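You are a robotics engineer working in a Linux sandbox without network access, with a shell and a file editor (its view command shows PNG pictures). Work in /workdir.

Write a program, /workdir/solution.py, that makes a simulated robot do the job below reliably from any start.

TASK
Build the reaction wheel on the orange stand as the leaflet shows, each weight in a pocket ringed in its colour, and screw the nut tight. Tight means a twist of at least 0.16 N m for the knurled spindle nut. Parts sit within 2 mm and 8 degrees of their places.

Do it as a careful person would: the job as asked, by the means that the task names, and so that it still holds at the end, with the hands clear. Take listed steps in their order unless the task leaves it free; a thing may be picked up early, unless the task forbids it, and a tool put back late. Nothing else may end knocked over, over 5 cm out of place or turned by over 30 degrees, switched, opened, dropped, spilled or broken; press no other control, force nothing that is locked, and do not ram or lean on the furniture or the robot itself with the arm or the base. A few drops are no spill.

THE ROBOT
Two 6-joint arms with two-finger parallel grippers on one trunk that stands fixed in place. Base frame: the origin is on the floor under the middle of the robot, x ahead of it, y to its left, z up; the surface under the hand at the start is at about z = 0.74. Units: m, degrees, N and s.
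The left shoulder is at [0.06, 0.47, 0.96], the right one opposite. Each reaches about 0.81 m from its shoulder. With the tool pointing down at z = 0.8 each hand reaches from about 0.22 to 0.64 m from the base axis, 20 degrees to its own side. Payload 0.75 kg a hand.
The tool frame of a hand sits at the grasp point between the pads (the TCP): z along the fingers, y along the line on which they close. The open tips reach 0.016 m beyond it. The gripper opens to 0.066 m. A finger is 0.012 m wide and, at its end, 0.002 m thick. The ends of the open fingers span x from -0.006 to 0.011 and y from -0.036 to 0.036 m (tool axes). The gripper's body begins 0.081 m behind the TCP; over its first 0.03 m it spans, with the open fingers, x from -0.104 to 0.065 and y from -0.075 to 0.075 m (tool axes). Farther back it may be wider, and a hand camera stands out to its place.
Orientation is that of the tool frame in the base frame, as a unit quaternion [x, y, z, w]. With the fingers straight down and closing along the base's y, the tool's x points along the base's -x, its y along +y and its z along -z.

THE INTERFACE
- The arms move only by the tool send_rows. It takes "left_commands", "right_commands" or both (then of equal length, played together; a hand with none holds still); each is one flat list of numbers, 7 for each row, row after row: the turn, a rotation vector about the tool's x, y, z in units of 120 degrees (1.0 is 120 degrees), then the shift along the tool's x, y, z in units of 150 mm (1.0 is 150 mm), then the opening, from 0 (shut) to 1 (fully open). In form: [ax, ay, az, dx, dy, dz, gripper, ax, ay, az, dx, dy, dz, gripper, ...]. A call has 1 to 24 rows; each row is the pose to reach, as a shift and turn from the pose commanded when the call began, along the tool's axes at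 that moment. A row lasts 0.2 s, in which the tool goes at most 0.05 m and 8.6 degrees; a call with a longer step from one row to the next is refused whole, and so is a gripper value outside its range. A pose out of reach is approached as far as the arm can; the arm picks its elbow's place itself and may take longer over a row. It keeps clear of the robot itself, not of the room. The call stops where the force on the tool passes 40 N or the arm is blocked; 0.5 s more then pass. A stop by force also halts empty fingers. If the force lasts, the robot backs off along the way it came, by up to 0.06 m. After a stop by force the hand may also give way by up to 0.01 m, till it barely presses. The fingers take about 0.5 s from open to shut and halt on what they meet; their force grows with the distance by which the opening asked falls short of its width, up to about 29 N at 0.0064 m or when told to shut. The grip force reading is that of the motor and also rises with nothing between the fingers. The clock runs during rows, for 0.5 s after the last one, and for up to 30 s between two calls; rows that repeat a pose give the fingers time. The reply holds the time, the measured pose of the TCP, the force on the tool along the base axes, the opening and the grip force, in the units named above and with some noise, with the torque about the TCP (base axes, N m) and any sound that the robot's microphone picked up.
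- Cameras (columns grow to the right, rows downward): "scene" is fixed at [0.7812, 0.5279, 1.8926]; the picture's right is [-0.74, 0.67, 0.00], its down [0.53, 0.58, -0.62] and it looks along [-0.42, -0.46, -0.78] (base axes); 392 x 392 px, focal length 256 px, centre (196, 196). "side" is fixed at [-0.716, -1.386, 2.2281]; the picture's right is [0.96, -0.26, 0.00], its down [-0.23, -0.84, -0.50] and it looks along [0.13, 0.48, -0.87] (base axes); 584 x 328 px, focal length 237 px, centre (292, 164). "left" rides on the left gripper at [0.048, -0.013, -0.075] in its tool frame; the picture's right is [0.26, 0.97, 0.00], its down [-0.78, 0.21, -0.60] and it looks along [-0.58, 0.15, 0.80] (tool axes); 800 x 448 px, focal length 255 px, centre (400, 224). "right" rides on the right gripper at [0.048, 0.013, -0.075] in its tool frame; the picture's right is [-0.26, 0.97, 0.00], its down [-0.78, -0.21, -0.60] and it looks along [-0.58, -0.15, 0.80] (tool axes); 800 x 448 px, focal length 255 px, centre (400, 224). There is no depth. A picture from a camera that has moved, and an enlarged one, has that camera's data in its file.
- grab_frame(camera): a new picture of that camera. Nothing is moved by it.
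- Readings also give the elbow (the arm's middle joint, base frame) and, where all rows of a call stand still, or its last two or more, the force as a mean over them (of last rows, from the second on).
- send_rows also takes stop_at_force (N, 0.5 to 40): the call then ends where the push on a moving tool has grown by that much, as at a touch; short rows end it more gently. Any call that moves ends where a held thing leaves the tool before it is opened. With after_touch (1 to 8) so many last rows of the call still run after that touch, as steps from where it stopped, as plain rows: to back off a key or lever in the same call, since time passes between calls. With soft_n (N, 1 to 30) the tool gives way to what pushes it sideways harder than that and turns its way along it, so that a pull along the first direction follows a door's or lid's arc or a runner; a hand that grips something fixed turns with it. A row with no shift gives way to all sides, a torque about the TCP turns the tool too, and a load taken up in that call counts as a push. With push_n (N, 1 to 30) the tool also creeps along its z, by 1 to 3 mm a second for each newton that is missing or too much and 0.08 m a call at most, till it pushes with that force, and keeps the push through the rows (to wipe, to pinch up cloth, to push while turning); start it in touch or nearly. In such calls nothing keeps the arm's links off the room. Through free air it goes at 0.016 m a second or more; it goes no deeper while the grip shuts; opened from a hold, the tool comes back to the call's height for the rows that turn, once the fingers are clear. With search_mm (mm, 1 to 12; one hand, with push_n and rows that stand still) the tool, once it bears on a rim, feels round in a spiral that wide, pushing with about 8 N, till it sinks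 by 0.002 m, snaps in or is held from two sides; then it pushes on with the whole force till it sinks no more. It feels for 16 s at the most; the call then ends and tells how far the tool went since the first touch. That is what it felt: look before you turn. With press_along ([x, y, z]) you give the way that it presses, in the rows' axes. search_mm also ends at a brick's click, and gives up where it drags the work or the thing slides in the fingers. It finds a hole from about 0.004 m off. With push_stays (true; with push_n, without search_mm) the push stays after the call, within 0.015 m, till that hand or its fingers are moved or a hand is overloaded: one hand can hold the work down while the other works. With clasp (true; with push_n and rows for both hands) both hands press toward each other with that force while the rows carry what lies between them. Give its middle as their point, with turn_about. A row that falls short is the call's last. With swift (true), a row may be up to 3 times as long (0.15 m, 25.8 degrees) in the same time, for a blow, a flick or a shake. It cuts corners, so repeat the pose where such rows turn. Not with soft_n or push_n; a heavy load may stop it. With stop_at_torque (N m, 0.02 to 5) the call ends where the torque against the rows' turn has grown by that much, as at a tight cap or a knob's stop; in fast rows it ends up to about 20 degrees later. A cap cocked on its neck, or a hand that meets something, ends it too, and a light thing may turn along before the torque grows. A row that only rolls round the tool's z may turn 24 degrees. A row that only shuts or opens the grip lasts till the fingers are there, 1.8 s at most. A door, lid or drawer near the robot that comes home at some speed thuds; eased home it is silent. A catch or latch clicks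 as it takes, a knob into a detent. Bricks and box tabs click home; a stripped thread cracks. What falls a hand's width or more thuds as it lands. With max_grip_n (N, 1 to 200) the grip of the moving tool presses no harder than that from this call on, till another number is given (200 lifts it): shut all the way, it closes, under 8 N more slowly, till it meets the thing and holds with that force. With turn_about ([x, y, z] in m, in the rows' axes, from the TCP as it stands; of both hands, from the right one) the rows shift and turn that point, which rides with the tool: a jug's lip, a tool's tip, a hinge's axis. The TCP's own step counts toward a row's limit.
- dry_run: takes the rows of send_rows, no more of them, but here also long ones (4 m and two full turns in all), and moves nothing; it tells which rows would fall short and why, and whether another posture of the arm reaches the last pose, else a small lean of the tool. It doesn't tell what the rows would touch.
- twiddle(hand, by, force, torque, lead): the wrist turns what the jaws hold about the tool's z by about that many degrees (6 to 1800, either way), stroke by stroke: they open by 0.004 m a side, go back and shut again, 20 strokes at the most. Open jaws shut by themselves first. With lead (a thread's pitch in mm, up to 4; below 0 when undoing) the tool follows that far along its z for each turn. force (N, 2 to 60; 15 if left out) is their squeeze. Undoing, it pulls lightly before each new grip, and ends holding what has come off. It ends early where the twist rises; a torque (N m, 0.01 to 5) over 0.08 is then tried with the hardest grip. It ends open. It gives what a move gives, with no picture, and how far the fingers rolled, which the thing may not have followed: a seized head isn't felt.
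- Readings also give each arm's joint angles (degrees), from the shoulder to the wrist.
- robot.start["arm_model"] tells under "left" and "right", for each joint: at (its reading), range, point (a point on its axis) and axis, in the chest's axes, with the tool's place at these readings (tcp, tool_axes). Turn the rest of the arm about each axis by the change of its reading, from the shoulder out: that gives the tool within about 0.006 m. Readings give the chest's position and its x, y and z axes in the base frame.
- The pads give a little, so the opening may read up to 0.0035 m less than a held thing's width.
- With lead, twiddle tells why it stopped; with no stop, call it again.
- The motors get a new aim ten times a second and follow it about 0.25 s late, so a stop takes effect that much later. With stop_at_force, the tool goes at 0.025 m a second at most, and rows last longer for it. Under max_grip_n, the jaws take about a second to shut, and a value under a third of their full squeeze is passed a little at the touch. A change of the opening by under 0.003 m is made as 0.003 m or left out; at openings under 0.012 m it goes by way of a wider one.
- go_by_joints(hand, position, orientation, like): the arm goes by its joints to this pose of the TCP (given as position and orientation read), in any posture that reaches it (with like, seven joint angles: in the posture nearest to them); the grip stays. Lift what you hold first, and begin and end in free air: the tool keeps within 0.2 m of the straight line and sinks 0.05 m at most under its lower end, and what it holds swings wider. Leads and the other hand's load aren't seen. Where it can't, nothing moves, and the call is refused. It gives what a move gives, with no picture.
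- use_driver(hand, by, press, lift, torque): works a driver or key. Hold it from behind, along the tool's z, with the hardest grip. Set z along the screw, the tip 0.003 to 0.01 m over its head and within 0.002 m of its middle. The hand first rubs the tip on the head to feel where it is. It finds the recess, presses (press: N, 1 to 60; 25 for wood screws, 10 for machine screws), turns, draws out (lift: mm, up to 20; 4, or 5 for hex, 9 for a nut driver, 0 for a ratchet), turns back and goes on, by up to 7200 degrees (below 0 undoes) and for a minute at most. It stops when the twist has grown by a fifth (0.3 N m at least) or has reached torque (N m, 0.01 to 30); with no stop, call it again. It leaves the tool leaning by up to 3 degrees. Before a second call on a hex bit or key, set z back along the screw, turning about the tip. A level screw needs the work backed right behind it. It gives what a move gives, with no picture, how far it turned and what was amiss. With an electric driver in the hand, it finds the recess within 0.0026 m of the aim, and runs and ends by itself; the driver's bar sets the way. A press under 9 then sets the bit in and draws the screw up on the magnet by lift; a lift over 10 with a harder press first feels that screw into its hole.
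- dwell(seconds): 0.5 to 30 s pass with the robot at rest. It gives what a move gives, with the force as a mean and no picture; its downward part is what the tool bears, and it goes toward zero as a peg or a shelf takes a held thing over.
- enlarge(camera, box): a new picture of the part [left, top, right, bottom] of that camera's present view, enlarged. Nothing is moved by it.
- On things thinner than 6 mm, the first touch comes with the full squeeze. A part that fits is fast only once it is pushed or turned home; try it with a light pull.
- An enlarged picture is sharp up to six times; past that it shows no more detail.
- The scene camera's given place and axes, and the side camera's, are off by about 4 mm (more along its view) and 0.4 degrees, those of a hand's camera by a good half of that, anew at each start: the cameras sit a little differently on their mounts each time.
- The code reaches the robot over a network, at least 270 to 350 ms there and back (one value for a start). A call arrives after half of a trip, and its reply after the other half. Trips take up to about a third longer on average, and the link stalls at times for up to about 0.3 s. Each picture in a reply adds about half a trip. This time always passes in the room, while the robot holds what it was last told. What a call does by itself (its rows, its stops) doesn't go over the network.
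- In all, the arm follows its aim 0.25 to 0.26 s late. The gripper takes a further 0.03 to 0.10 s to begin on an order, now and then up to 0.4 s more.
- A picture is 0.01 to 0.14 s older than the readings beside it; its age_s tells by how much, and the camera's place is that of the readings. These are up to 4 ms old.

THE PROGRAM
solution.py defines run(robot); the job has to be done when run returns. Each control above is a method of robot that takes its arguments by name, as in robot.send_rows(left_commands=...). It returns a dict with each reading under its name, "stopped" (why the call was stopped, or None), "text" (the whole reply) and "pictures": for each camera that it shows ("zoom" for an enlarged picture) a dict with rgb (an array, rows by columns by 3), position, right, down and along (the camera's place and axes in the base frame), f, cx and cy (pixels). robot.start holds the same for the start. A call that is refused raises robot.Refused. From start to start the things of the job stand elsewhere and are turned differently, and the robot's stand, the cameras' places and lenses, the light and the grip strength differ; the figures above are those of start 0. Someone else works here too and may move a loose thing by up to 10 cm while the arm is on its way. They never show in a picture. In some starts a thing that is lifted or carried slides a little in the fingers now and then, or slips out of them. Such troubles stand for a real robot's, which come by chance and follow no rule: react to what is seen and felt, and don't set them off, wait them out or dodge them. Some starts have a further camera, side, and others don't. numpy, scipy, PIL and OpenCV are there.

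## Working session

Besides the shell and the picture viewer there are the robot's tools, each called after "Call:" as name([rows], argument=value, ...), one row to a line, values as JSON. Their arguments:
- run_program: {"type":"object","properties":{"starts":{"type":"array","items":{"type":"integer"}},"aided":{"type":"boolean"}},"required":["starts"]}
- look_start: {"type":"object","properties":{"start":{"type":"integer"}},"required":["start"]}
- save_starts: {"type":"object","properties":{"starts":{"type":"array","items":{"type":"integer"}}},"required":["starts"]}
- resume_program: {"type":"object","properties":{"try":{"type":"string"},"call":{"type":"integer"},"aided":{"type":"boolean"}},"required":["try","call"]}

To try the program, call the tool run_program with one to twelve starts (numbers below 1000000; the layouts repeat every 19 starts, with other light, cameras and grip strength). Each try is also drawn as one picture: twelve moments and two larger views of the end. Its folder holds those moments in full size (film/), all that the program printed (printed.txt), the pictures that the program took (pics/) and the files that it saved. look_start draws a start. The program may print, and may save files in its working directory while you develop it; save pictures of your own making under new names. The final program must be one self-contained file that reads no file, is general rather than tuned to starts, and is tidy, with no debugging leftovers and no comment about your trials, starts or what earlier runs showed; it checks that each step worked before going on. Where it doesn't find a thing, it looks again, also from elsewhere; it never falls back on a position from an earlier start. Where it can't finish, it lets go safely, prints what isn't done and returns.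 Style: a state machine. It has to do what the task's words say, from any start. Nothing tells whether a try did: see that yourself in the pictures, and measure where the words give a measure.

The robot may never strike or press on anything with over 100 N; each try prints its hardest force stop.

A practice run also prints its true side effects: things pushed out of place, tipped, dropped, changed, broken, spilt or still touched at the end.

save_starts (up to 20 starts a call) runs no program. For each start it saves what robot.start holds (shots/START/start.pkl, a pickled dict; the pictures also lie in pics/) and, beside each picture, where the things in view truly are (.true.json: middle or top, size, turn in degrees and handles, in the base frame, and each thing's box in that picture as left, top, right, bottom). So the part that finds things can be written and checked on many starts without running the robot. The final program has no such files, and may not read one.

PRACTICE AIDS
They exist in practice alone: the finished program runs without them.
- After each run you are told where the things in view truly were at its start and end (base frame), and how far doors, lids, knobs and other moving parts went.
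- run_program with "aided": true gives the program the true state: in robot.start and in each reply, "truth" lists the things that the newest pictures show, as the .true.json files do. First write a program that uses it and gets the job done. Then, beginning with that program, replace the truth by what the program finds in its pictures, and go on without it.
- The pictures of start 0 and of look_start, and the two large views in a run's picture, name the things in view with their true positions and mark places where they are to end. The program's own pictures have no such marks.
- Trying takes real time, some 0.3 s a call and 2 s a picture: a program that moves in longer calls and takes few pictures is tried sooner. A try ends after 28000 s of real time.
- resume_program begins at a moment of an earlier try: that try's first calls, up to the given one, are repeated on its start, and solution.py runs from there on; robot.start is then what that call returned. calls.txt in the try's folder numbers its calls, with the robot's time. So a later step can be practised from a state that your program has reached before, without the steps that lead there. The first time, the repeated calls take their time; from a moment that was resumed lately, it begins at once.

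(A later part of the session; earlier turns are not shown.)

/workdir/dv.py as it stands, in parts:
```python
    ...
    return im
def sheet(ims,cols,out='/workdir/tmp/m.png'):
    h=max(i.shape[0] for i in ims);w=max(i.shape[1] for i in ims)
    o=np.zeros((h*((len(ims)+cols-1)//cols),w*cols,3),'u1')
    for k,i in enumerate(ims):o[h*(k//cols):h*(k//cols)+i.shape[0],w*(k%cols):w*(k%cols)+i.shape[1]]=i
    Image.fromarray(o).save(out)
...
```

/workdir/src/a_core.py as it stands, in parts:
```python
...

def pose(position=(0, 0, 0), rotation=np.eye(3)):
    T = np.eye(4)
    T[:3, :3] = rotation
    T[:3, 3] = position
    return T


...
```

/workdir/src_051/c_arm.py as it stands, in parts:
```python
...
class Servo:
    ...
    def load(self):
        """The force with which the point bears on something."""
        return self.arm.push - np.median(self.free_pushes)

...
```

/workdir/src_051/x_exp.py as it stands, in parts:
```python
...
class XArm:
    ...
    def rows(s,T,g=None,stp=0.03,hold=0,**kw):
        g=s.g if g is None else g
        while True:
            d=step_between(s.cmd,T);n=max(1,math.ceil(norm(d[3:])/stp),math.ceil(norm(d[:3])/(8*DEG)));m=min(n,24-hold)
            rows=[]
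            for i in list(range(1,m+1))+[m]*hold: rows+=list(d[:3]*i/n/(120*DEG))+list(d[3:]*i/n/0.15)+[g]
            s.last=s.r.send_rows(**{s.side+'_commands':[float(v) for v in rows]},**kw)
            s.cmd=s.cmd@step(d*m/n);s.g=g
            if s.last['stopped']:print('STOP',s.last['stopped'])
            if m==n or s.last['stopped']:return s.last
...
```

```bash
cd /workdir && cp tmp/final_051.py solution.py && python3 - <<'E'
import glob
for r in ('051_start80','051_start90'):
    L=[l.split() for l in open(f'runs/{r}/calls.txt')]
    t0=0;s=''
    for l in L:
        t=float(l[1]);k=l[3][0]
        if int(l[0])%50==0:s+=f'\n[{l[0]} {t:.0f}s] '
        s+={'s':f'{t-t0:.1f} ','e':'E ','g':'G '}[k];t0=t
    print(r,s)
    print(sorted([int(f.split('/')[-1].split('_')[0]) for f in glob.glob(f'runs/{r}/pics/*.png')])[-30:])
E
grep -n -B3 -A25 "SETBACK" runs/052_start91/log.txt | cut -c1-200 | head -60
```

```text
051_start80 2.9 2.8 E E 3.0 E 4.3 E 3.2 E 4.6 E 5.3 3.2 E 5.2 1.3 E 2.3 E 3.6 3.9 E E 3.1 E 4.4 E 3.0 E 4.7 E 5.3 3.3 E 5.3 E 2.4 E 3.4 G E E 2.1 G E E E E 
[50 97s] E E E E 2.6 G 3.9 G 5.4 2.1 G E E 2.6 G 2.7 G 3.2 G 4.4 G 3.3 1.6 E 1.2 1.1 1.1 1.1 1.1 1.0 1.0 1.1 1.1 1.1 1.8 1.9 E 1.4 2.4 1.9 E 1.3 1.1 1.1 1.0 1.0 1.4 1.0 1.1 1.1 
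[100 167s] 1.0 1.1 1.0 1.1 1.0 1.1 1.0 1.1 1.1 1.1 1.1 1.0 1.1 1.0 1.2 1.0 1.1 1.1 1.0 1.1 1.1 1.2 1.0 1.1 1.1 1.0 2.7 2.3 1.3 E 3.8 G 3.2 1.8 E 1.3 1.1 1.1 1.0 1.1 1.1 1.1 1.1 1.9 1.9 E 3.1 G 2.8 E 
[150 231s] 2.0 1.3 1.1 1.0 1.1 1.0 1.9 2.1 2.8 G 2.4 1.9 E 1.2 1.1 1.1 1.0 1.1 1.1 1.0 1.1 1.0 1.1 1.1 1.1 1.8 1.9 E 1.8 3.1 1.8 E 1.7 1.1 1.1 1.0 1.1 1.1 1.1 1.1 1.0 1.1 1.2 1.1 1.2 1.1 1.1 1.1 1.1 1.1 
[200 294s] 1.0 1.2 1.1 1.0 1.1 1.1 1.0 1.1 1.0 1.1 1.1 1.1 1.0 1.9 2.1 1.5 E 2.6 G 2.9 1.7 E 1.4 1.1 1.1 1.0 1.2 1.0 1.1 1.1 1.8 1.9 E 1.7 2.1 1.9 E E 1.5 1.1 1.0 1.1 1.0 1.1 1.0 1.1 1.1 1.0 1.1 1.0 
[250 355s] 1.1 1.1 1.0 E 2.1 2.1 1.4 E 2.8 G 3.5 1.8 E 1.2 1.1 1.1 1.0 1.1 1.1 1.8 1.9 E 2.3 2.5 3.4 E E 1.2 1.1 1.1 1.1 1.1 1.0 1.1 1.1 1.1 1.1 1.0 1.1 1.1 1.0 1.1 1.0 1.1 1.2 1.1 1.2 1.1 E 3.3 
[300 421s] 2.1 1.6 E 2.6 G 3.4 1.8 E 1.2 1.1 1.0 1.1 1.1 1.0 1.1 1.9 1.9 E 1.8 2.1 2.4 E E 1.3 1.0 1.1 1.1 1.1 1.0 1.1 1.0 1.1 1.1 1.0 1.1 1.1 E 2.9 2.1 1.4 E 3.1 G 3.0 1.9 E 1.3 1.1 1.2 1.1 
[350 486s] 1.1 1.1 1.8 1.9 E 2.5 2.5 E E 1.3 1.0 1.1 1.1 1.2 1.0 1.1 1.1 1.1 1.0 1.1 1.1 1.1 1.1 E 2.9 2.1 1.4 1.6 E 2.5 G 2.9 1.7 E 1.2 1.3 1.0 1.1 1.1 1.0 1.1 1.0 1.1 1.8 2.1 E 1.4 2.1 2.4 E 
[400 550s] E 1.3 1.0 1.1 1.1 1.0 1.1 1.1 1.0 1.1 1.1 1.0 1.1 1.0 1.1 1.0 1.2 1.0 E 2.1 2.0 1.4 1.6 E 4.1 3.3 G 2.7 1.9 E 1.3 1.0 1.1 1.1 1.1 1.1 1.0 1.1 1.0 1.1 1.9 1.8 E 2.8 G 2.0 E 2.1 1.1 1.1 
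[450 614s] 1.0 1.2 1.8 2.1 1.9 3.9 3.7 G 2.7 1.7 E 1.3 1.0 1.1 1.2 1.0 1.1 1.8 1.9 E 2.4 2.2 3.1 E E 1.3 1.1 1.0 1.1 1.1 1.1 1.1 1.0 1.1 1.0 1.1 1.0 E 1.8 2.1 1.4 E 3.9 3.8 G 2.4 1.9 E 1.2 1.1 
[500 689s] 1.1 1.1 1.0 1.1 1.1 1.1 1.9 1.9 E 2.3 G 2.1 E 2.1 1.0 1.1 1.1 1.1 1.1 1.0 1.9 2.0 2.0 3.9 3.7 G 2.4 1.7 E 1.3 1.0 1.1 1.1 1.1 1.1 1.0 1.1 1.1 2.3 1.9 E 2.1 2.3 2.3 E E 1.4 1.0 1.1 1.1 
[550 758s] 1.1 1.0 1.1 1.2 1.1 1.1 1.1 1.1 1.0 1.1 E 1.9 2.1 1.5 E 3.8 3.3 G 2.4 1.9 E 1.3 1.1 1.1 1.0 1.1 1.1 1.1 1.1 1.9 1.8 E 3.1 G 1.8 E 2.2 1.0 1.1 1.1 1.1 1.0 1.7 2.1 1.9 3.9 3.7 G 2.4 1.6 
[600 830s] E 1.2 1.1 1.0 1.1 1.1 1.0 1.1 1.0 1.1 1.9 1.8 E 2.1 2.5 2.2 E E 1.4 1.0 1.1 1.1 1.1 1.0 1.1 1.1 1.0 1.1 1.1 1.2 1.0 1.1 1.1 1.0 E 2.0 2.1 1.4 1.4 E 3.8 3.9 G 2.4 1.6 E 1.3 1.1 1.1 1.1 
[650 895s] 1.1 1.1 1.2 1.0 1.9 1.9 E 3.0 G 2.0 E 2.1 1.2 1.0 1.1 1.1 1.2 1.1 1.9 2.1 1.9 3.8 3.7 G 2.2 1.7 E 1.2 1.1 1.1 1.0 1.1 1.0 1.1 1.8 1.9 E 1.5 2.3 1.9 E 1.4 1.1 1.0 1.1 1.1 1.0 1.1 1.1 1.1 
[700 964s] 1.2 1.1 1.2 1.0 1.1 1.1 1.0 1.2 1.0 1.0 1.1 1.1 1.1 1.1 1.0 1.2 1.0 1.1 1.0 1.1 1.1 1.1 1.0 3.2 2.4 1.3 E 2.6 G 2.4 1.6 E 1.3 1.1 1.0 1.1 1.3 1.1 1.1 1.1 1.1 1.1 1.0 1.1 1.2 1.1 2.0 1.9 E 1.5 
[750 1026s] 2.3 1.9 E 1.3 1.0 1.1 1.1 1.0 1.1 1.6 2.0 2.3 G 2.0 E 2.2 1.0 1.1 1.1 1.1 1.0 1.1 1.9 2.0 1.3 1.7 G 2.4 1.8 E 1.2 1.1 1.1 1.1 1.1 1.1 1.1 1.9 1.8 E 1.4 2.1 1.9 E 1.3 1.1 1.0 1.1 1.1 4.3 
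[800 1096s] 4.9 1.3 1.5 1.2 1.9 3.9 1.2 1.9 E 1.3 1.2 1.2 1.1 1.0 1.2 1.1 1.1 1.0 1.1 2.7 1.3 1.2 1.3 1.3 1.3 1.3 1.2 1.2 1.3 1.3 1.6 3.9 1.4 2.3 E 1.2 1.0 1.1 1.1 1.1 1.0 1.1 1.2 2.7 1.3 1.3 1.2 1.3 1.3 1.2 
[850 1166s] 1.3 1.3 1.3 1.3 1.9 3.8 1.5 2.2 E 1.3 1.1 1.2 1.0 1.1 1.1 1.0 1.1 2.7 1.2 1.4 1.2 1.3 1.2 1.3 1.2 1.3 1.2 1.3 2.0 3.8 1.5 2.3 E 1.3 1.1 1.0 1.1 1.1 1.1 1.0 2.7 1.3 1.2 1.3 1.2 1.3 1.2 1.3 1.9 1.8 
[900 1239s] 1.7 2.2 E 1.3 1.1 1.0 1.1 1.1 1.0 1.2 1.0 1.1 1.1 1.0 1.1 1.8 1.1 1.1 1.0 1.1 3.1 2.1 1.8 E 3.5 1.3 
[668, 669, 687, 692, 695, 698, 709, 711, 713, 727, 730, 740, 744, 781, 783, 786, 804, 808, 818, 820, 832, 835, 846, 850, 865, 892, 916, 941, 961, 983]
051_start90 3.1 2.3 E E 3.4 E 4.3 E 3.2 E 4.6 E 5.4 3.2 E 5.2 1.2 E 2.4 E 3.6 4.1 E E 2.9 E 4.4 E 3.1 E 4.4 E 5.4 3.2 E 5.2 1.1 E 2.5 E 3.2 G E E 2.1 G E E E 
[50 96s] E 2.6 G E E E 2.6 G 4.7 2.1 G E E 2.5 G 2.6 G 3.1 G G 2.4 G E 3.5 G E 3.4 G E E 3.5 G E 2.4 G 3.8 1.9 E 1.3 1.1 1.0 1.1 1.1 1.0 1.1 1.2 1.8 2.0 E 1.5 
[100 172s] 2.1 1.9 E 1.3 1.1 1.1 1.1 1.2 1.0 1.1 1.1 1.1 1.1 1.0 1.3 1.0 1.1 1.1 1.1 1.3 1.0 1.1 1.1 1.0 1.1 1.0 1.1 1.1 1.1 1.1 1.0 1.2 1.0 1.9 2.0 1.5 E 4.5 G 2.2 1.9 E 1.2 1.1 1.1 1.1 1.0 1.2 1.1 1.9 
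[150 234s] 1.9 E 2.0 3.0 2.0 E 1.7 1.1 1.1 1.1 1.1 1.2 1.1 1.0 1.1 1.1 1.1 1.0 1.1 1.3 1.0 1.1 1.0 1.1 1.0 1.1 1.1 1.1 1.1 1.1 1.1 1.8 2.1 1.3 E 2.6 G 3.2 1.9 E 1.3 1.0 1.1 1.2 1.0 1.1 1.0 1.1 1.9 1.9 
[200 296s] E 1.8 2.1 2.4 E E 1.3 1.0 1.2 1.0 1.0 1.1 1.1 1.1 1.1 1.1 1.0 E 1.8 2.0 1.8 E 3.0 G 3.1 1.8 E 1.2 1.1 1.1 1.1 1.2 1.0 1.2 1.9 1.6 E 2.1 2.6 2.8 E E 1.3 1.1 1.1 1.1 1.0 1.2 1.1 1.1 
[250 361s] 1.1 1.0 1.0 1.2 1.0 1.1 1.1 1.0 E 1.9 2.1 1.3 1.8 E 2.7 G 3.0 1.8 E 1.4 1.1 1.1 1.1 1.0 1.2 1.3 1.0 1.1 1.9 1.9 E 2.5 2.4 E E 1.3 1.1 1.1 1.0 1.1 1.1 1.1 1.1 1.1 1.1 1.1 1.1 E 2.1 2.1 
[300 424s] 1.3 1.7 E 3.2 G 3.0 1.9 E 1.3 1.2 1.1 1.1 1.1 1.0 1.9 1.6 E 1.7 2.5 2.5 E E 1.5 1.1 1.0 1.1 1.1 1.1 1.1 1.0 1.1 1.2 1.1 E 2.1 2.0 1.3 1.7 E 2.7 G 2.8 1.7 E 1.3 1.0 1.1 1.0 1.2 1.0 
[350 490s] 1.1 1.1 1.1 1.9 1.8 E 2.2 2.5 3.4 E E 1.3 1.1 1.0 1.1 1.1 1.0 1.1 1.0 1.2 1.0 1.1 1.2 1.2 1.1 E 2.1 2.0 1.7 E 4.2 2.9 G 2.6 1.9 E 1.2 1.1 1.0 1.1 1.1 1.1 1.1 1.1 1.2 1.0 1.1 1.9 1.9 E 
[400 558s] 2.4 G 1.9 E 2.1 1.0 1.1 1.0 1.1 1.9 2.1 1.9 3.6 4.0 G 2.7 1.9 E 1.3 1.2 1.1 1.0 1.1 1.1 1.0 1.1 2.0 1.9 E 2.2 2.6 2.3 E E 1.3 1.1 1.1 1.1 1.1 1.2 1.0 1.1 1.3 1.1 1.0 1.1 E 1.8 1.8 1.3 
[450 627s] 1.5 E 4.0 2.8 G 2.6 1.9 E 1.3 1.1 1.0 1.1 1.2 1.1 1.1 1.1 1.3 1.0 1.1 1.0 1.9 1.9 E 2.5 G 1.9 E 2.0 1.1 1.1 1.1 1.1 1.8 2.1 2.0 3.6 3.9 G 2.4 1.6 E 1.3 1.1 1.2 1.0 1.1 1.1 1.1 1.8 1.7 
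[500 699s] E 1.7 2.5 1.9 E E 1.4 1.1 1.1 1.1 1.1 1.1 1.1 1.1 1.0 1.1 E 2.1 1.9 1.5 E 3.9 3.5 G 2.4 1.8 E 1.3 1.1 1.1 1.1 1.1 1.1 1.8 2.0 E 2.8 G 2.1 E 2.1 1.1 1.0 1.0 1.2 1.1 1.9 2.0 1.9 3.9 
[550 773s] 3.7 G 2.3 1.8 E 1.2 1.2 1.0 1.2 1.0 1.1 1.1 1.8 1.9 E 2.4 2.3 3.0 E E 1.4 1.1 1.1 1.2 1.1 1.3 1.0 E 2.1 1.8 1.4 1.5 E 3.7 4.3 G 2.3 1.9 E 1.4 1.2 1.0 1.1 1.1 1.1 1.2 1.1 1.1 1.0 1.1 
[600 841s] 1.9 2.1 E 2.9 1.8 1.7 1.9 G E 4.8 G 2.3 1.6 E 1.2 1.1 1.1 1.2 1.1 1.2 1.0 1.2 1.2 1.2 1.0 1.9 2.0 E 2.6 G 2.1 E 2.3 1.0 1.0 1.2 1.0 1.1 1.9 2.0 1.9 3.6 3.9 G 2.3 1.9 E 1.4 1.1 1.2 
[650 916s] 1.0 1.1 1.9 1.8 E 1.5 2.3 2.4 E 1.3 1.1 4.3 4.3 4.3 1.7 E 1.5 1.9 E 1.3 1.1 4.2 4.3 4.2 1.7 E 1.8 1.3 1.8 E 1.3 1.0 4.4 1.1 1.1 1.0 1.1 2.0 1.9 1.3 E 2.4 G 2.1 1.8 E 1.2 1.1 1.1 1.0 
[700 1000s] 1.1 1.8 1.8 E 1.8 1.5 G 2.0 E 2.0 1.2 1.1 1.8 2.1 1.3 1.5 G 2.1 1.8 E 1.3 1.1 1.0 1.1 1.9 1.7 E 1.5 2.1 2.5 E 1.4 1.1 4.3 4.9 1.2 1.6 1.2 4.9 1.1 2.0 E 1.6 1.3 2.6 E 1.3 1.1 4.3 4.9 
[750 1083s] 1.3 1.6 1.2 1.9 4.1 1.2 1.9 E 1.2 1.1 1.0 2.7 1.5 1.3 1.3 1.3 1.3 1.2 1.3 1.3 1.2 1.3 1.9 4.1 1.4 2.3 E 1.2 1.1 2.6 1.4 1.3 1.3 1.3 1.2 1.4 1.4 1.2 1.3 1.4 1.8 4.1 1.5 2.3 E 1.2 1.1 2.7 1.2 1.4 
[800 1162s] 1.3 1.3 1.3 1.3 1.2 1.4 1.3 1.2 1.9 4.1 1.3 2.3 E 1.3 1.1 2.7 1.4 1.3 1.3 1.3 1.3 1.2 1.3 1.8 1.9 1.3 2.2 E 1.4 1.0 1.2 1.9 1.0 1.1 1.0 1.1 1.0 2.0 1.6 2.0 E 3.6 1.2 
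[666, 680, 682, 684, 697, 700, 708, 712, 719, 722, 730, 734, 745, 747, 750, 758, 762, 764, 772, 775, 782, 786, 798, 802, 814, 834, 852, 871, 886, 899]
241-== APPROACH call 325 t413
242-== GRASP call 329 t459
243-  #62 grasp red weight q 0.00 seen 0.97 off [-3.6 -6.   0. ] [ 0. -0. -0.]
244:SETBACK 332 the red weight could not be taken
245-== RECOVER call 332 t465
246-  lost at [295.4 -36.2 787.9] 0.027 [('brass rim', None, [0.014, 0.014, 0.02]), ('steel rim', None, [0.014, 0.014, 0.02]), ('aluminium', None, [0.014, 0.014, 0.02]), ('steel rim', None, [0.014, 0.
247-== SEARCH call 336 t472
248-  #63 real red weight q 0.96 seen 1.00 off [-0.9  1.8  2. ] [-0. -0. -0.]
249-  bench [('nut', 540, 245), ('clamp', 599, -95), ('red w', 313, -86), ('red w', 508, -19), ('steel', 605, -16), ('steel', 485, -143), ('brass', 570, 26)]
250-== CHOOSE call 338 t472
251-  plan left red weight [312.8 -86.2 740. ] cost 0.1 lean 15 joints [-66.   56.3  56.4   1.3  52.1   1. ] None
252-== APPROACH call 338 t472
253-== GRASP call 340 t476
254-  #64 grasp red weight q 0.94 seen 1.00 off [-0.3  0.8  1.4] [ 0. -0. -0.]
255-    344 m  -1.6   2.0 z  16.1 ( 14.6) lvl  18.0 load  0.4 sink  3.5 g 0.3 sw 0.0 trim [-0.6 -0.9] rot [ 0.5 -0.3 -0.1]
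256-    345 m  -1.9   1.8 z  13.5 ( 12.0) lvl  14.5 load  0.0 sink  3.5 g 0.3 sw 0.0 trim [-1.1 -2.2] rot [ 0.5 -0.1 -0.1]
257-    346 m  -2.7   1.2 z   8.1 (  6.6) lvl  11.0 load  0.2 sink  3.5 g 0.3 sw 0.0 trim [-1.6 -3.7] rot [ 0.5  0.1 -0.1]
258-    347 m   0.6  -0.4 z   9.1 (  7.6) lvl  11.0 load -1.3 sink  0.0 g 0.3 sw 0.0 trim [-2.  -5.7] rot [ 0.5 -0.9 -0.4]
259-    348 m  -0.2  -0.5 z   7.3 (  5.8) lvl   7.5 load  0.4 sink  3.5 g 0.3 sw 0.0 trim [-1.9 -5.3] rot [ 0.4 -0.5 -0.3]
260-    349 m   0.2  -0.3 z   3.3 (  1.8) lvl   4.0 load -0.1 sink  3.5 g 0.3 sw 0.0 trim [-1.7 -5.3] rot [ 0.5 -0.2 -0.3]
261-    350 m   0.9   0.2 z   3.2 (  1.7) lvl   2.5 load -0.5 sink  1.5 g 0.3 sw 0.0 trim [-1.7 -5.3] rot [ 0.5 -0.3 -0.3]
262-    351 m   1.0  -0.5 z   0.9 ( -0.6) lvl   1.0 load -0.6 sink  1.5 g 0.3 sw 0.0 trim [-1.7 -4.6] rot [ 0.3 -0.2 -0.3]
263-  #65 held red weight q 1.00 seen 0.71 foot [ 8.  -0.1 26.9] change [-0.2 -0.1  0.3] [ 0.4 -0.3 -0.1] gap 0.0125 33.1
264-== MOUNT call 354 t494
265-  #66 held red weight q 1.00 seen 0.71 foot [ 8.1 -0.1 26.6] change [ 0.1 -0.  -0.3] [-0.1 -0.1  0. ] gap 0.0125 33.1
266-  #67 wheel wheel q 0.95 seen 0.34 off [-0.5  0.   0.5] [-0.  -0.   0.1]
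267-    360 m  -1.0   0.5 z  81.3 ( 13.7) lvl  80.8 load -1.3 sink  3.5 g 0.3 sw 0.0 trim [ 0.  -0.7] rot [ 0.1 -0.  -0.1]
268-    361 m  -0.9  -0.7 z  77.1 (  9.4) lvl  77.3 load  0.4 sink  3.5 g 0.3 sw 0.0 trim [-0.1 -1.5] rot [ 0.1 -0.1  0.1]
269-    362 m   0.4  -0.6 z  73.8 (  6.1) lvl  73.8 load -0.1 sink  3.5 g 0.3 sw 0.0 trim [ 0.1 -2.2] rot [ 0.1 -0.3 -0.1]
```

```bash
cd /workdir && cat > pj.py <<'E'
# pj.py run first last cols scale : pictures taken between two calls, with the read height of the camera
import sys,glob,json,cv2,numpy as np
r,a,b,cols,sc=sys.argv[1],int(sys.argv[2]),int(sys.argv[3]),int(sys.argv[4]),float(sys.argv[5])
L=[l.split() for l in open(f'runs/{r}/calls.txt')];P=[l for l in L if l[3]!='send_rows']
F=sorted([f for f in glob.glob(f'runs/{r}/pics/*.png') if not f.split('/')[-1].startswith('000')],key=lambda f:int(f.split('/')[-1].split('_')[0]))[-len(P):]
ims=[]
for l,f in zip(P,F):
    if a<=int(l[0])<=b:
        j=json.load(open(f[:-4]+'.json'));print(l[0],f.split('/')[-1],{k:np.round(v,4).tolist() for k,v in j.items() if k in('position','along')})
        im=cv2.resize(cv2.imread(f)[:,100:700],None,fx=sc,fy=sc,interpolation=cv2.INTER_AREA);cv2.putText(im,l[0],(4,16),0,0.6,(255,255,255),2);ims.append(im)
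while len(ims)%cols:ims.append(0*ims[0])
cv2.imwrite('tmp/m.png',np.vstack([np.hstack(ims[i:i+cols]) for i in range(0,len(ims),cols)]))
E
python3 pj.py 051_start90 654 760 4 0.5; cp tmp/m.png tmp/m90.png;  python3 pj.py 051_start80 745 800 4 0.5; cat runs/051_start80/pics/961_zoom.json
```

```text
654 708_zoom.png {'position': [0.326, 0.0254, 0.8639], 'along': [0.4626, -0.4498, -0.7641]}
658 712_zoom.png {'position': [0.4408, 0.1277, 0.9325], 'along': [0.5681, -0.3025, -0.7653]}
665 719_zoom.png {'position': [0.4403, 0.1283, 0.9402], 'along': [0.5784, -0.3106, -0.7543]}
668 722_zoom.png {'position': [0.4399, 0.1265, 0.9306], 'along': [0.577, -0.312, -0.7549]}
675 730_zoom.png {'position': [0.44, 0.1274, 0.9376], 'along': [0.582, -0.3166, -0.7491]}
679 734_zoom.png {'position': [0.44, 0.1267, 0.927], 'along': [0.5804, -0.3163, -0.7504]}
690 745_zoom.png {'position': [0.4407, 0.1275, 0.948], 'along': [0.619, -0.3421, -0.7069]}
692 747_left.png {'position': [0.5288, 0.2075, 0.9255], 'along': [0.6743, -0.2043, -0.7096]}
695 750_zoom.png {'position': [0.5308, 0.2076, 0.8389], 'along': [0.676, -0.2078, -0.7069]}
703 758_zoom.png {'position': [0.5302, 0.2066, 0.8605], 'along': [0.6866, -0.2102, -0.6959]}
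706 762_left.png {'position': [0.5066, 0.2359, 0.8874], 'along': [0.694, -0.1898, -0.6945]}
708 764_zoom.png {'position': [0.5073, 0.2359, 0.8497], 'along': [0.6969, -0.1898, -0.6916]}
716 772_left.png {'position': [0.5149, 0.2317, 0.9335], 'along': [0.6277, -0.1627, -0.7613]}
719 775_zoom.png {'position': [0.517, 0.2312, 0.8496], 'along': [0.6339, -0.1627, -0.7562]}
726 782_zoom.png {'position': [0.5134, 0.2331, 0.8705], 'along': [0.6324, -0.1661, -0.7566]}
730 786_zoom.png {'position': [0.4383, 0.1299, 0.9284], 'along': [0.5789, -0.3159, -0.7517]}
741 798_zoom.png {'position': [0.4392, 0.1287, 0.9312], 'along': [0.5785, -0.3165, -0.7518]}
745 802_zoom.png {'position': [0.4364, 0.1315, 0.928], 'along': [0.604, -0.3363, -0.7226]}
757 814_zoom.png {'position': [0.5112, 0.0641, 0.9409], 'along': [-0.2922, 0.4649, -0.8358]}
748 804_zoom.png {'position': [0.5103, 0.2498, 0.8798], 'along': [0.567, 0.1329, -0.8129]}
752 808_zoom.png {'position': [0.4466, 0.129, 0.9483], 'along': [0.547, -0.2468, -0.7999]}
762 818_left.png {'position': [0.3293, 0.1934, 0.9137], 'along': [0.4056, -0.4677, -0.7853]}
764 820_zoom.png {'position': [0.3298, 0.1911, 0.8778], 'along': [0.4038, -0.4628, -0.7892]}
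776 832_left.png {'position': [0.3298, 0.1926, 0.9439], 'along': [0.3859, -0.4496, -0.8057]}
779 835_zoom.png {'position': [0.331, 0.1917, 0.8561], 'along': [0.3914, -0.4517, -0.8017]}
789 846_zoom.png {'position': [0.3284, 0.1922, 0.8783], 'along': [0.3899, -0.4463, -0.8054]}
793 850_zoom.png {'position': [0.4456, 0.1285, 0.9407], 'along': [0.5489, -0.2322, -0.8029]}
{"position": [0.4429, 0.1033, 0.9503], "right": [-0.126, 0.992, -0.0088], "down": [0.7956, 0.1063, 0.5964], "along": [0.5926, 0.0681, -0.8026], "f": 826.8, "cx": 391.9, "cy": 386.3, "age_s": 0.029}
```

View /workdir/tmp/m90.png

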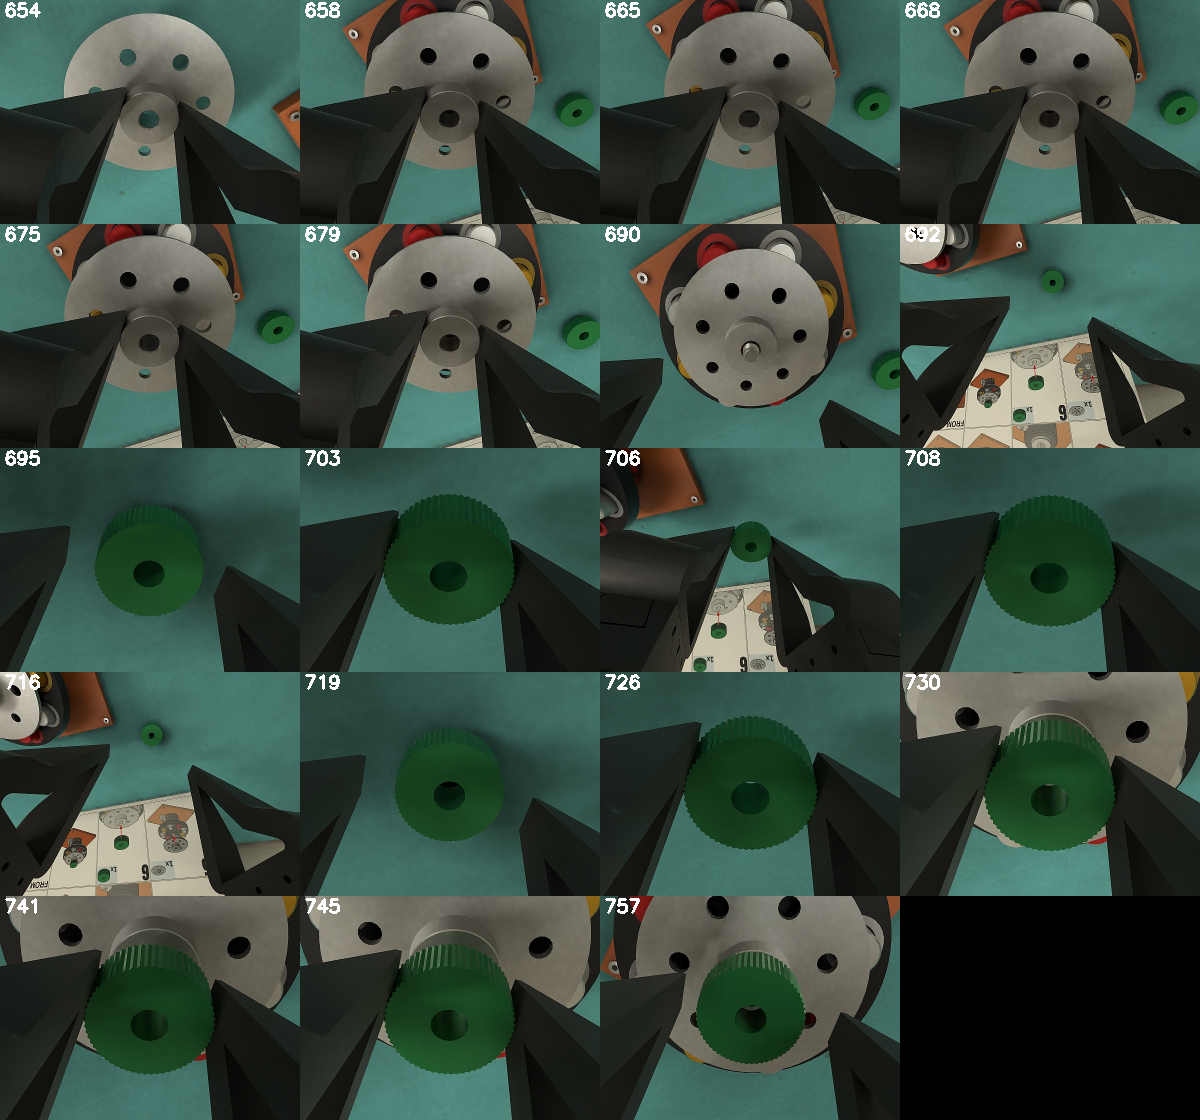

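View /workdir/tmp/m.png

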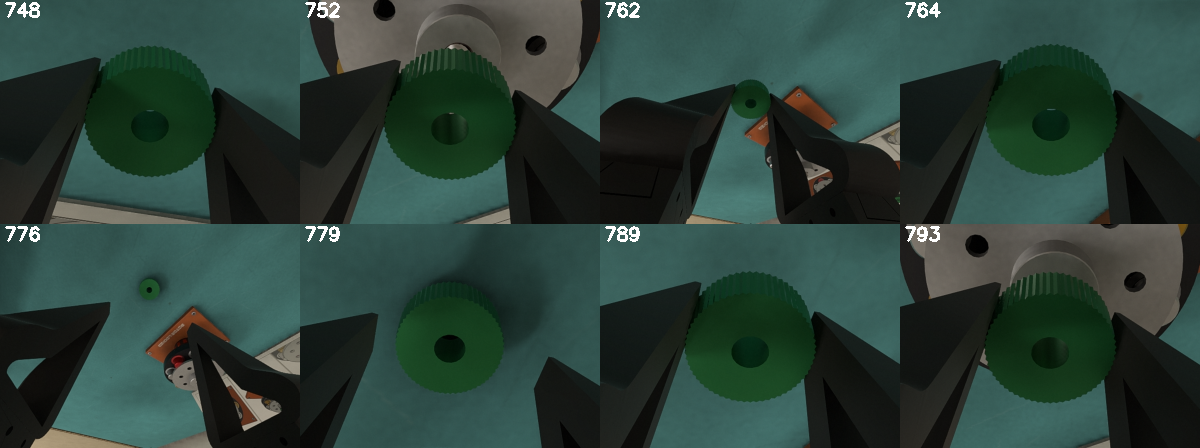

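```bash
cd /workdir && grep -n -A45 "held clamp disc" runs/052_start90/log.txt | tail -110 | cut -c1-170
```

```text
477:  #105 held clamp disc q 0.88 seen 0.81 foot [ 9.1 -0.1 19.9] change [ 0.  -0.1 -0.2] [ 0.3 -0.4 -0.2] gap 0.0248 33.1
478-== SET_DOWN call 619 t839
479:  #106 held clamp disc q 0.89 seen 0.81 foot [ 9.1 -0.1 19.9] change [ 0. -0.  0.] [-0. -0.  0.] gap 0.0248 32.6
480-    625 m  -3.4   0.4 z   5.7 ( 10.7) lvl   7.6 load  0.0 sink  3.5 g 0.3 sw 0.0 trim [ 1.3 -7.8] rot [-0.3  0.1 -0.3]
481-    626 m  -1.6  -0.0 z   1.9 (  6.9) lvl   4.1 load -0.4 sink  3.5 g 0.3 sw 0.0 trim [  2.4 -12.2] rot [-0.8 -0.5 -0.2]
482-    627 m  -0.3   0.5 z   1.7 (  6.7) lvl   0.6 load  3.3 sink  3.5 g 0.3 sw 0.0 trim [  3.1 -13. ] rot [-0.9 -0.9 -0.3]
483-    628 m   0.8   0.3 z   0.5 (  5.5) lvl  -2.9 load  6.0 sink  3.5 g 0.3 sw 0.0 trim [  3.1 -13. ] rot [-0.3 -0.7 -1.3]
484-== CHOOSE call 630 t839
485-  plan left clamp disc [369.3  -3.  740. ] cost 0.1 lean 0 joints [-57.5  57.4  54.5  -0.1  64.6   1.1] None
486-== APPROACH call 630 t839
487-== GRASP call 634 t890
488-  #107 grasp clamp disc q 0.90 seen 0.87 off [-0.4  0.1  0.6] [-0. -0. -0.]
489-    638 m  -1.5   0.8 z  14.4 ( 13.8) lvl  17.3 load -1.1 sink  3.5 g 0.3 sw 0.0 trim [-0.3 -1.2] rot [ 0.4 -0.2 -0. ]
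490-    639 m  -1.2   0.9 z   9.6 (  9.0) lvl  13.8 load  0.8 sink  3.5 g 0.3 sw 0.0 trim [-0.5 -2.3] rot [ 0.4 -0.2 -0. ]
491-    640 m  -0.7   0.8 z   7.4 (  6.8) lvl  10.3 load -0.3 sink  3.5 g 0.3 sw 0.0 trim [-0.8 -3.3] rot [ 0.5 -0.5 -0.1]
492-    641 m   0.5   0.9 z   4.7 (  4.1) lvl   6.8 load  0.2 sink  3.5 g 0.3 sw 0.0 trim [-1.  -3.8] rot [ 0.5 -0.5 -0.1]
493-    642 m  -0.1   0.7 z   1.9 (  1.3) lvl   4.0 load -0.1 sink  2.8 g 0.3 sw 0.0 trim [-1.3 -3.4] rot [ 0.3 -0.2 -0.1]
494-    643 m   0.3   0.7 z   1.3 (  0.7) lvl   2.5 load -0.8 sink  1.5 g 0.3 sw 0.0 trim [-1.5 -3.4] rot [ 0.3 -0.2 -0.1]
495:  #108 held clamp disc q 0.91 seen 0.77 foot [ 3.7 -0.2 21.4] change [ 0.3 -0.2  0.1] [ 0.  -0.5  0. ] gap 0.025 33.1
496-== MOUNT call 646 t905
497:  #109 held clamp disc q 0.95 seen 0.77 foot [ 3.8 -0.2 21.4] change [ 0. -0. -0.] [-0.1 -0.  -0. ] gap 0.025 32.7
498-    651 m  -0.0   0.2 z 107.0 ( 12.0) lvl 105.7 load -1.7 sink  3.5 g 0.3 sw 0.0 trim [ 0.  -0.6] rot [ 0.1 -0.2 -0.1]
499-    652 m  -0.4   0.1 z 102.7 (  7.7) lvl 102.2 load -1.1 sink  3.5 g 0.3 sw 0.0 trim [ 0.  -0.6] rot [ 0.1 -0.2 -0.1]
500-    653 m   0.5   0.2 z 100.0 (  5.0) lvl  98.7 load  1.0 sink  3.5 g 0.3 sw 0.0 trim [ 0.  -0.9] rot [-0.  -0.2 -0.1]
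501-    654 m  -0.3  -0.1 z  94.4 ( -0.6) lvl  95.3 load -0.0 sink  3.5 g 0.3 sw 0.0 trim [ 0.  -0.5] rot [-0.   0.1 -0.1]
502-    655 m  -0.9  -0.1 z  92.3 ( -2.7) lvl  92.5 load -0.3 sink  2.8 g 0.3 sw 0.0 trim [ 0.  -0.5] rot [-0.   0.4 -0.1]
503-    656 m  -1.0  -0.1 z  89.7 ( -5.3) lvl  89.5 load -0.5 sink  3.0 g 0.3 sw 0.0 trim [ 0.  -1.2] rot [-0.1  0.5 -0.1]
504-    657 m  -0.3  -0.2 z  89.0 ( -6.0) lvl  86.5 load  0.6 sink  3.0 g 0.3 sw 0.0 trim [ 0.  -1.9] rot [-0.1  0.5 -0.1]
505-    658 m  -0.1  -0.4 z  86.4 ( -8.6) lvl  84.1 load  1.9 sink  2.4 g 0.3 sw 0.0 trim [ 0.  -1.9] rot [-0.1  0.5 -0.2]
506-    659 m   0.0  -0.3 z  85.9 ( -9.1) lvl  82.6 load  1.9 sink  1.5 g 0.3 sw 0.0 trim [ 0.1 -1.9] rot [-0.1  0.5 -0.2]
507-    660 m   0.1  -0.5 z  85.2 ( -9.8) lvl  81.2 load  2.4 sink  1.5 g 0.3 sw 0.0 trim [ 0.1 -1.9] rot [ 0.1  0.5 -0.2]
508-    661 m  -0.1  -0.4 z  84.5 (-10.5) lvl  80.0 load  2.7 sink  1.1 g 0.0 sw 0.0 trim [ 0.1 -1.9] rot [ 0.1  0.5 -0.2]
509-    662 m  -0.2  -0.4 z  84.0 (-11.0) lvl  79.1 load  2.0 sink  0.9 g 0.0 sw 0.0 trim [ 0.1 -1.9] rot [-0.   0.4 -0.2]
510-    663 m  -0.2  -0.6 z  81.5 (-13.5) lvl  77.7 load  1.4 sink  1.4 g 0.3 sw 0.0 trim [ 0.2 -1.9] rot [-0.   0.4 -0.2]
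511-    664 m  -0.2  -0.6 z  79.4 (-15.6) lvl  75.9 load  1.4 sink  1.8 g 0.3 sw 0.0 trim [ 0.4 -1.9] rot [ 0.   0.3 -0.2]
512-    665 m  -0.4  -0.3 z  76.8 (-18.2) lvl  74.1 load  1.8 sink  1.8 g 0.3 sw 0.0 trim [ 0.6 -1.9] rot [ 0.   0.3 -0.3]
513-    666 m  -0.2  -0.4 z  76.7 (-18.3) lvl  72.5 load  3.1 sink  1.5 g 0.3 sw 0.0 trim [ 0.6 -2.3] rot [ 0.   0.3 -0.1]
514-== CHECK call 668 t934
515-  #110 check clamp disc q 0.91 seen 1.00 off [-0.4 -0.6  0.9] [ 0.1 -0.1  0. ]
516-== CHOOSE call 670 t935
517-  plan left nut [588.2 194.7 740. ] cost 101.6 lean 5 joints [-27.9  59.2  50.7  -0.3  61.4   1.2] [568.  262.8 740. ]
518-== APPROACH call 670 t935
519-== GRASP call 672 t938
520-  #111 grasp nut q 0.97 seen 1.00 off [-0.9 -0.1  0.3] [0. 0. 0.]
521-    676 m  -0.5  -1.0 z  18.2 ( 17.9) lvl  18.2 load  0.7 sink  3.5 g 0.3 sw 0.0 trim [ 0.6 -1.4] rot [-0.1 -0.2 -0.2]
522-    677 m  -0.1  -1.0 z  16.5 ( 16.2) lvl  14.7 load  0.8 sink  3.5 g 0.3 sw 0.0 trim [ 0.9 -1.9] rot [-0.2 -0.3 -0.2]
523-    678 m  -0.3  -0.4 z  11.8 ( 11.5) lvl  11.2 load  0.4 sink  3.5 g 0.3 sw 0.0 trim [ 1.2 -1.9] rot [-0.2 -0.3 -0.1]
524-    679 m  -1.5  -0.3 z   8.7 (  8.4) lvl   7.7 load  0.0 sink  3.5 g 0.3 sw 0.0 trim [ 1.3 -1.9] rot [-0.1 -0.2 -0.1]
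525-    680 m   0.2  -0.5 z   4.9 (  4.6) lvl   4.2 load -0.5 sink  3.5 g 0.3 sw 0.0 trim [ 1.3 -3.1] rot [-0.2 -0.3 -0.1]
526-    681 m   0.4  -0.3 z  -0.1 ( -0.4) lvl   1.0 load -1.2 sink  3.2 g 0.3 sw 0.0 trim [ 1.4 -3.1] rot [-0.2  0.1 -0.2]
527-  #112 held nut q 0.94 seen 0.84 foot [ 5.  -0.2 20.4] change [-0.9 -0.2  0.5] [ 0.   0.1 -0. ] gap 0.028 33.1
528-== SET_DOWN call 684 t954
529-  #113 held nut q 0.94 seen 0.83 foot [ 5.  -0.2 20.4] change [ 0. -0. -0.] [-0.  -0.1  0. ] gap 0.028 33.5
530-    691 m  -2.6  -0.9 z   7.5 ( 12.5) lvl  11.0 load -1.0 sink  3.5 g 0.3 sw 0.0 trim [ 1.  -1.5] rot [-0.1 -0.1 -0.2]
531-    692 m   0.1   0.2 z   6.4 ( 11.4) lvl   7.5 load  0.3 sink  3.5 g 0.3 sw 0.0 trim [ 1.3 -3.5] rot [-0.2 -0.8 -0.1]
532-    693 m   0.2   0.0 z   4.7 (  9.7) lvl   4.0 load  0.1 sink  3.5 g 0.3 sw 0.0 trim [ 1.3 -3.5] rot [-0.2 -0.8 -0.1]
533-    694 m   0.4   0.1 z   1.0 (  6.0) lvl   0.5 load  1.1 sink  3.5 g 0.3 sw 0.0 trim [ 1.3 -3.5] rot [-0.2 -0.8 -0.1]
534-    695 m   0.4   0.2 z  -0.0 (  5.0) lvl  -3.0 load  3.7 sink  3.5 g 0.3 sw 0.0 trim [ 1.3 -3.2] rot [-0.2 -0.7 -0.1]
535-== CHOOSE call 697 t971
536-  plan left nut [569.8 226.  740. ] cost 0.1 lean 0 joints [-25.9  55.2  58.8  -0.3  62.3   1.2] None
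537-== APPROACH call 697 t971
538-== GRASP call 700 t974
539-  #114 grasp nut q 0.87 seen 1.00 off [-0.8 -0.3  0.3] [0. 0. 0.]
540-    704 m   1.5  -1.0 z  18.0 ( 17.7) lvl  17.3 load -0.3 sink  3.5 g 0.3 sw 0.0 trim [ 0.3 -0.9] rot [-0.2 -0.7  0.1]
541-    705 m  -0.1  -0.8 z  15.7 ( 15.5) lvl  13.8 load -0.2 sink  3.5 g 0.3 sw 0.0 trim [0.6 0.3] rot [-0.1 -0.5  0.1]
542-    706 m  -0.3  -0.9 z  14.4 ( 14.2) lvl  10.3 load -0.4 sink  3.5 g 0.3 sw 0.0 trim [0.8 0.3] rot [-0.1 -0.4  0.1]
```

```bash
cd /workdir && grep -h '!!' runs/05*_start*/log.txt runs/047*/log.txt runs/048*/log.txt | cut -c1-330 | sed 's/!! [0-9]* //' | sed 's/row [0-9]*/row N/' | sort | uniq -c | sort -rn | head -12
python3 pj.py 051_start90 520 660 4 0.2 | cut -c1-120; echo; python3 pj.py 052_start90 540 730 4 0.2 | cut -c1-120
```

```text
     15   None ['heard: thud']
      5   stopped in row N (left hand): the held thing left the tool; the commanded pose is now the measured one ['stopped in row 5 (left hand): the held thing left the tool; the commanded pose is now the measured one']
      3   stopped in row N (left hand): the held thing left the tool; the commanded pose is now the measured one ['stopped in row 6 (left hand): the held thing left the tool; the commanded pose is now the measured one']
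      1   stopped in row N (right hand): the held thing left the tool; the commanded pose is now the measured one ['stopped in row 6 (right hand): the held thing left the tool; the commanded pose is now the measured one']
      1   stopped in row N (right hand): the held thing left the tool; the commanded pose is now the measured one ['stopped in row 5 (right hand): the held thing left the tool; the commanded pose is now the measured one']
      1   stopped in row N (left hand): the held thing left the tool; the commanded pose is now the measured one ['heard: thud', 'stopped in row 5 (left hand): the held thing left the tool; the commanded pose is now the measured one']
      1   stopped in row N (left hand): the force on the tool passed its limit at 40 N (the readings are from after the stop); the commanded pose is now the measured one ['stopped in row 3 (left hand): the force on the tool passed its limit at 40 N (the readings are from after the stop); the commanded pose is now the measured one
      1   !! SABOTAGE wheel [497.6 134.8 890.1]
      1   !! SABOTAGE wheel [491.6 108.8 898. ]
      1   !! SABOTAGE steel weight [521.2  85.6 874.5]
      1   !! SABOTAGE steel weight [519.8 136.7 857.5]
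      1   !! SABOTAGE steel weight [518.8  85.3 854.6]
520 569_zoom.png {'position': [0.4393, 0.1285, 0.9506], 'along': [0.6163, -0.346, -0.7075]}
523 572_right.png {'position': [0.47, -0.1303, 0.9209], 'along': [0.7036, 0.3649, -0.6098]}
526 576_zoom.png {'position': [0.47, -0.131, 0.8426], 'along': [0.7062, 0.3693, -0.6041]}
535 585_zoom.png {'position': [0.47, -0.132, 0.8677], 'along': [0.7035, 0.3733, -0.6048]}
537 587_right.png {'position': [0.3289, -0.0278, 0.8917], 'along': [0.5531, 0.5866, -0.5917]}
539 589_zoom.png {'position': [0.3308, -0.0258, 0.8655], 'along': [0.5536, 0.5872, -0.5905]}
551 602_left.png {'position': [0.3305, 0.0597, 0.9191], 'along': [0.58, -0.5747, -0.5773]}
554 605_zoom.png {'position': [0.3337, 0.0571, 0.8395], 'along': [0.5818, -0.5773, -0.5728]}
564 615_zoom.png {'position': [0.3324, 0.0599, 0.8671], 'along': [0.5928, -0.5892, -0.5489]}
568 619_zoom.png {'position': [0.4508, 0.1673, 0.9051], 'along': [0.7415, -0.3723, -0.5582]}
569 620_zoom.png {'position': [0.4507, 0.1673, 0.905], 'along': [0.7413, -0.3723, -0.5584]}
577 628_zoom.png {'position': [0.4509, 0.164, 0.8835], 'along': [0.7463, -0.3777, -0.5481]}
582 634_zoom.png {'position': [0.441, 0.1275, 0.9501], 'along': [0.6176, -0.347, -0.7057]}
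585 637_right.png {'position': [0.5282, -0.0697, 0.897], 'along': [0.8191, 0.4839, -0.3081]}
588 640_zoom.png {'position': [0.5289, -0.0683, 0.8118], 'along': [0.8182, 0.4891, -0.3023]}
602 654_zoom.png {'position': [0.5262, -0.0708, 0.8401], 'along': [0.8233, 0.4875, -0.2905]}
607 659_right.png {'position': [0.4084, -0.077, 0.9271], 'along': [0.5325, 0.7981, -0.282]}
608 660_zoom.png {'position': [0.4084, -0.077, 0.9275], 'along': [0.5326, 0.7983, -0.2812]}
610 663_right.png {'position': [0.446, -0.0547, 0.925], 'along': [0.6927, 0.5027, -0.5173]}
613 666_zoom.png {'position': [0.4486, -0.0521, 0.841], 'along': [0.6945, 0.5053, -0.5121]}
627 680_zoom.png {'position': [0.4468, -0.0532, 0.8612], 'along': [0.6878, 0.4995, -0.5267]}
629 682_right.png {'position': [0.3134, -0.0504, 0.8861], 'along': [0.5726, 0.6293, -0.5256]}
631 684_zoom.png {'position': [0.3131, -0.051, 0.8552], 'along': [0.5724, 0.6307, -0.524]}
643 697_left.png {'position': [0.3268, 0.0211, 0.9266], 'along': [0.4585, -0.4511, -0.7657]}
646 700_zoom.png {'position': [0.3269, 0.0231, 0.8382], 'along': [0.4578, -0.4536, -0.7647]}
654 708_zoom.png {'position': [0.326, 0.0254, 0.8639], 'along': [0.4626, -0.4498, -0.7641]}
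658 712_zoom.png {'position': [0.4408, 0.1277, 0.9325], 'along': [0.5681, -0.3025, -0.7653]}

546 596_zoom.png {'position': [0.4687, -0.134, 0.8688], 'along': [0.7039, 0.3719, -0.6051]}
548 598_right.png {'position': [0.3326, -0.0313, 0.893], 'along': [0.5569, 0.5879, -0.5867]}
550 600_zoom.png {'position': [0.3326, -0.0309, 0.8594], 'along': [0.5488, 0.5769, -0.605]}
563 613_left.png {'position': [0.3336, 0.0588, 0.9222], 'along': [0.5768, -0.5696, -0.5856]}
566 617_zoom.png {'position': [0.3352, 0.0569, 0.8472], 'along': [0.5807, -0.5733, -0.5779]}
575 626_zoom.png {'position': [0.3327, 0.0603, 0.8714], 'along': [0.5754, -0.5657, -0.5907]}
579 630_zoom.png {'position': [0.4555, 0.1616, 0.9105], 'along': [0.7279, -0.3654, -0.5801]}
580 631_zoom.png {'position': [0.4555, 0.1617, 0.9104], 'along': [0.7278, -0.3652, -0.5805]}
594 645_zoom.png {'position': [0.4552, 0.1606, 0.8859], 'along': [0.7257, -0.3638, -0.5839]}
599 651_zoom.png {'position': [0.4441, 0.1268, 0.9598], 'along': [0.6114, -0.345, -0.7121]}
602 654_right.png {'position': [0.5272, -0.0712, 0.9003], 'along': [0.8192, 0.482, -0.3109]}
605 657_zoom.png {'position': [0.5292, -0.0694, 0.8129], 'along': [0.8188, 0.4882, -0.3022]}
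619 671_zoom.png {'position': [0.5293, -0.0702, 0.8375], 'along': [0.8181, 0.4913, -0.299]}
621 673_right.png {'position': [0.3318, -0.0789, 0.8646], 'along': [0.3567, 0.88, -0.3135]}
623 675_zoom.png {'position': [0.3295, -0.0818, 0.8316], 'along': [0.3568, 0.8786, -0.3171]}
634 687_left.png {'position': [0.3268, 0.0195, 0.9403], 'along': [0.4558, -0.4471, -0.7696]}
637 690_zoom.png {'position': [0.329, 0.022, 0.8525], 'along': [0.4597, -0.4525, -0.7641]}
646 699_zoom.png {'position': [0.3285, 0.0225, 0.872], 'along': [0.4524, -0.4403, -0.7756]}
650 703_zoom.png {'position': [0.4475, 0.1243, 0.9431], 'along': [0.5631, -0.2979, -0.7708]}
670 724_zoom.png {'position': [0.4443, 0.124, 0.9618], 'along': [0.6159, -0.3444, -0.7086]}
672 726_left.png {'position': [0.533, 0.2062, 0.9369], 'along': [0.6743, -0.2064, -0.7091]}
675 729_zoom.png {'position': [0.5327, 0.2053, 0.8516], 'along': [0.6762, -0.2046, -0.7076]}
684 738_zoom.png {'position': [0.5324, 0.2071, 0.8709], 'along': [0.6739, -0.2004, -0.7111]}
687 741_left.png {'position': [0.512, 0.234, 0.8988], 'along': [0.6879, -0.1836, -0.7021]}
689 743_zoom.png {'position': [0.5105, 0.2341, 0.8677], 'along': [0.692, -0.1854, -0.6976]}
700 754_left.png {'position': [0.5169, 0.234, 0.9412], 'along': [0.618, -0.1528, -0.7712]}
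703 758_zoom.png {'position': [0.5186, 0.2325, 0.854], 'along': [0.6235, -0.1526, -0.7668]}
712 767_zoom.png {'position': [0.5175, 0.2334, 0.8789], 'along': [0.6194, -0.1488, -0.7708]}
716 771_zoom.png {'position': [0.4439, 0.1256, 0.9452], 'along': [0.5721, -0.3088, -0.7599]}
```

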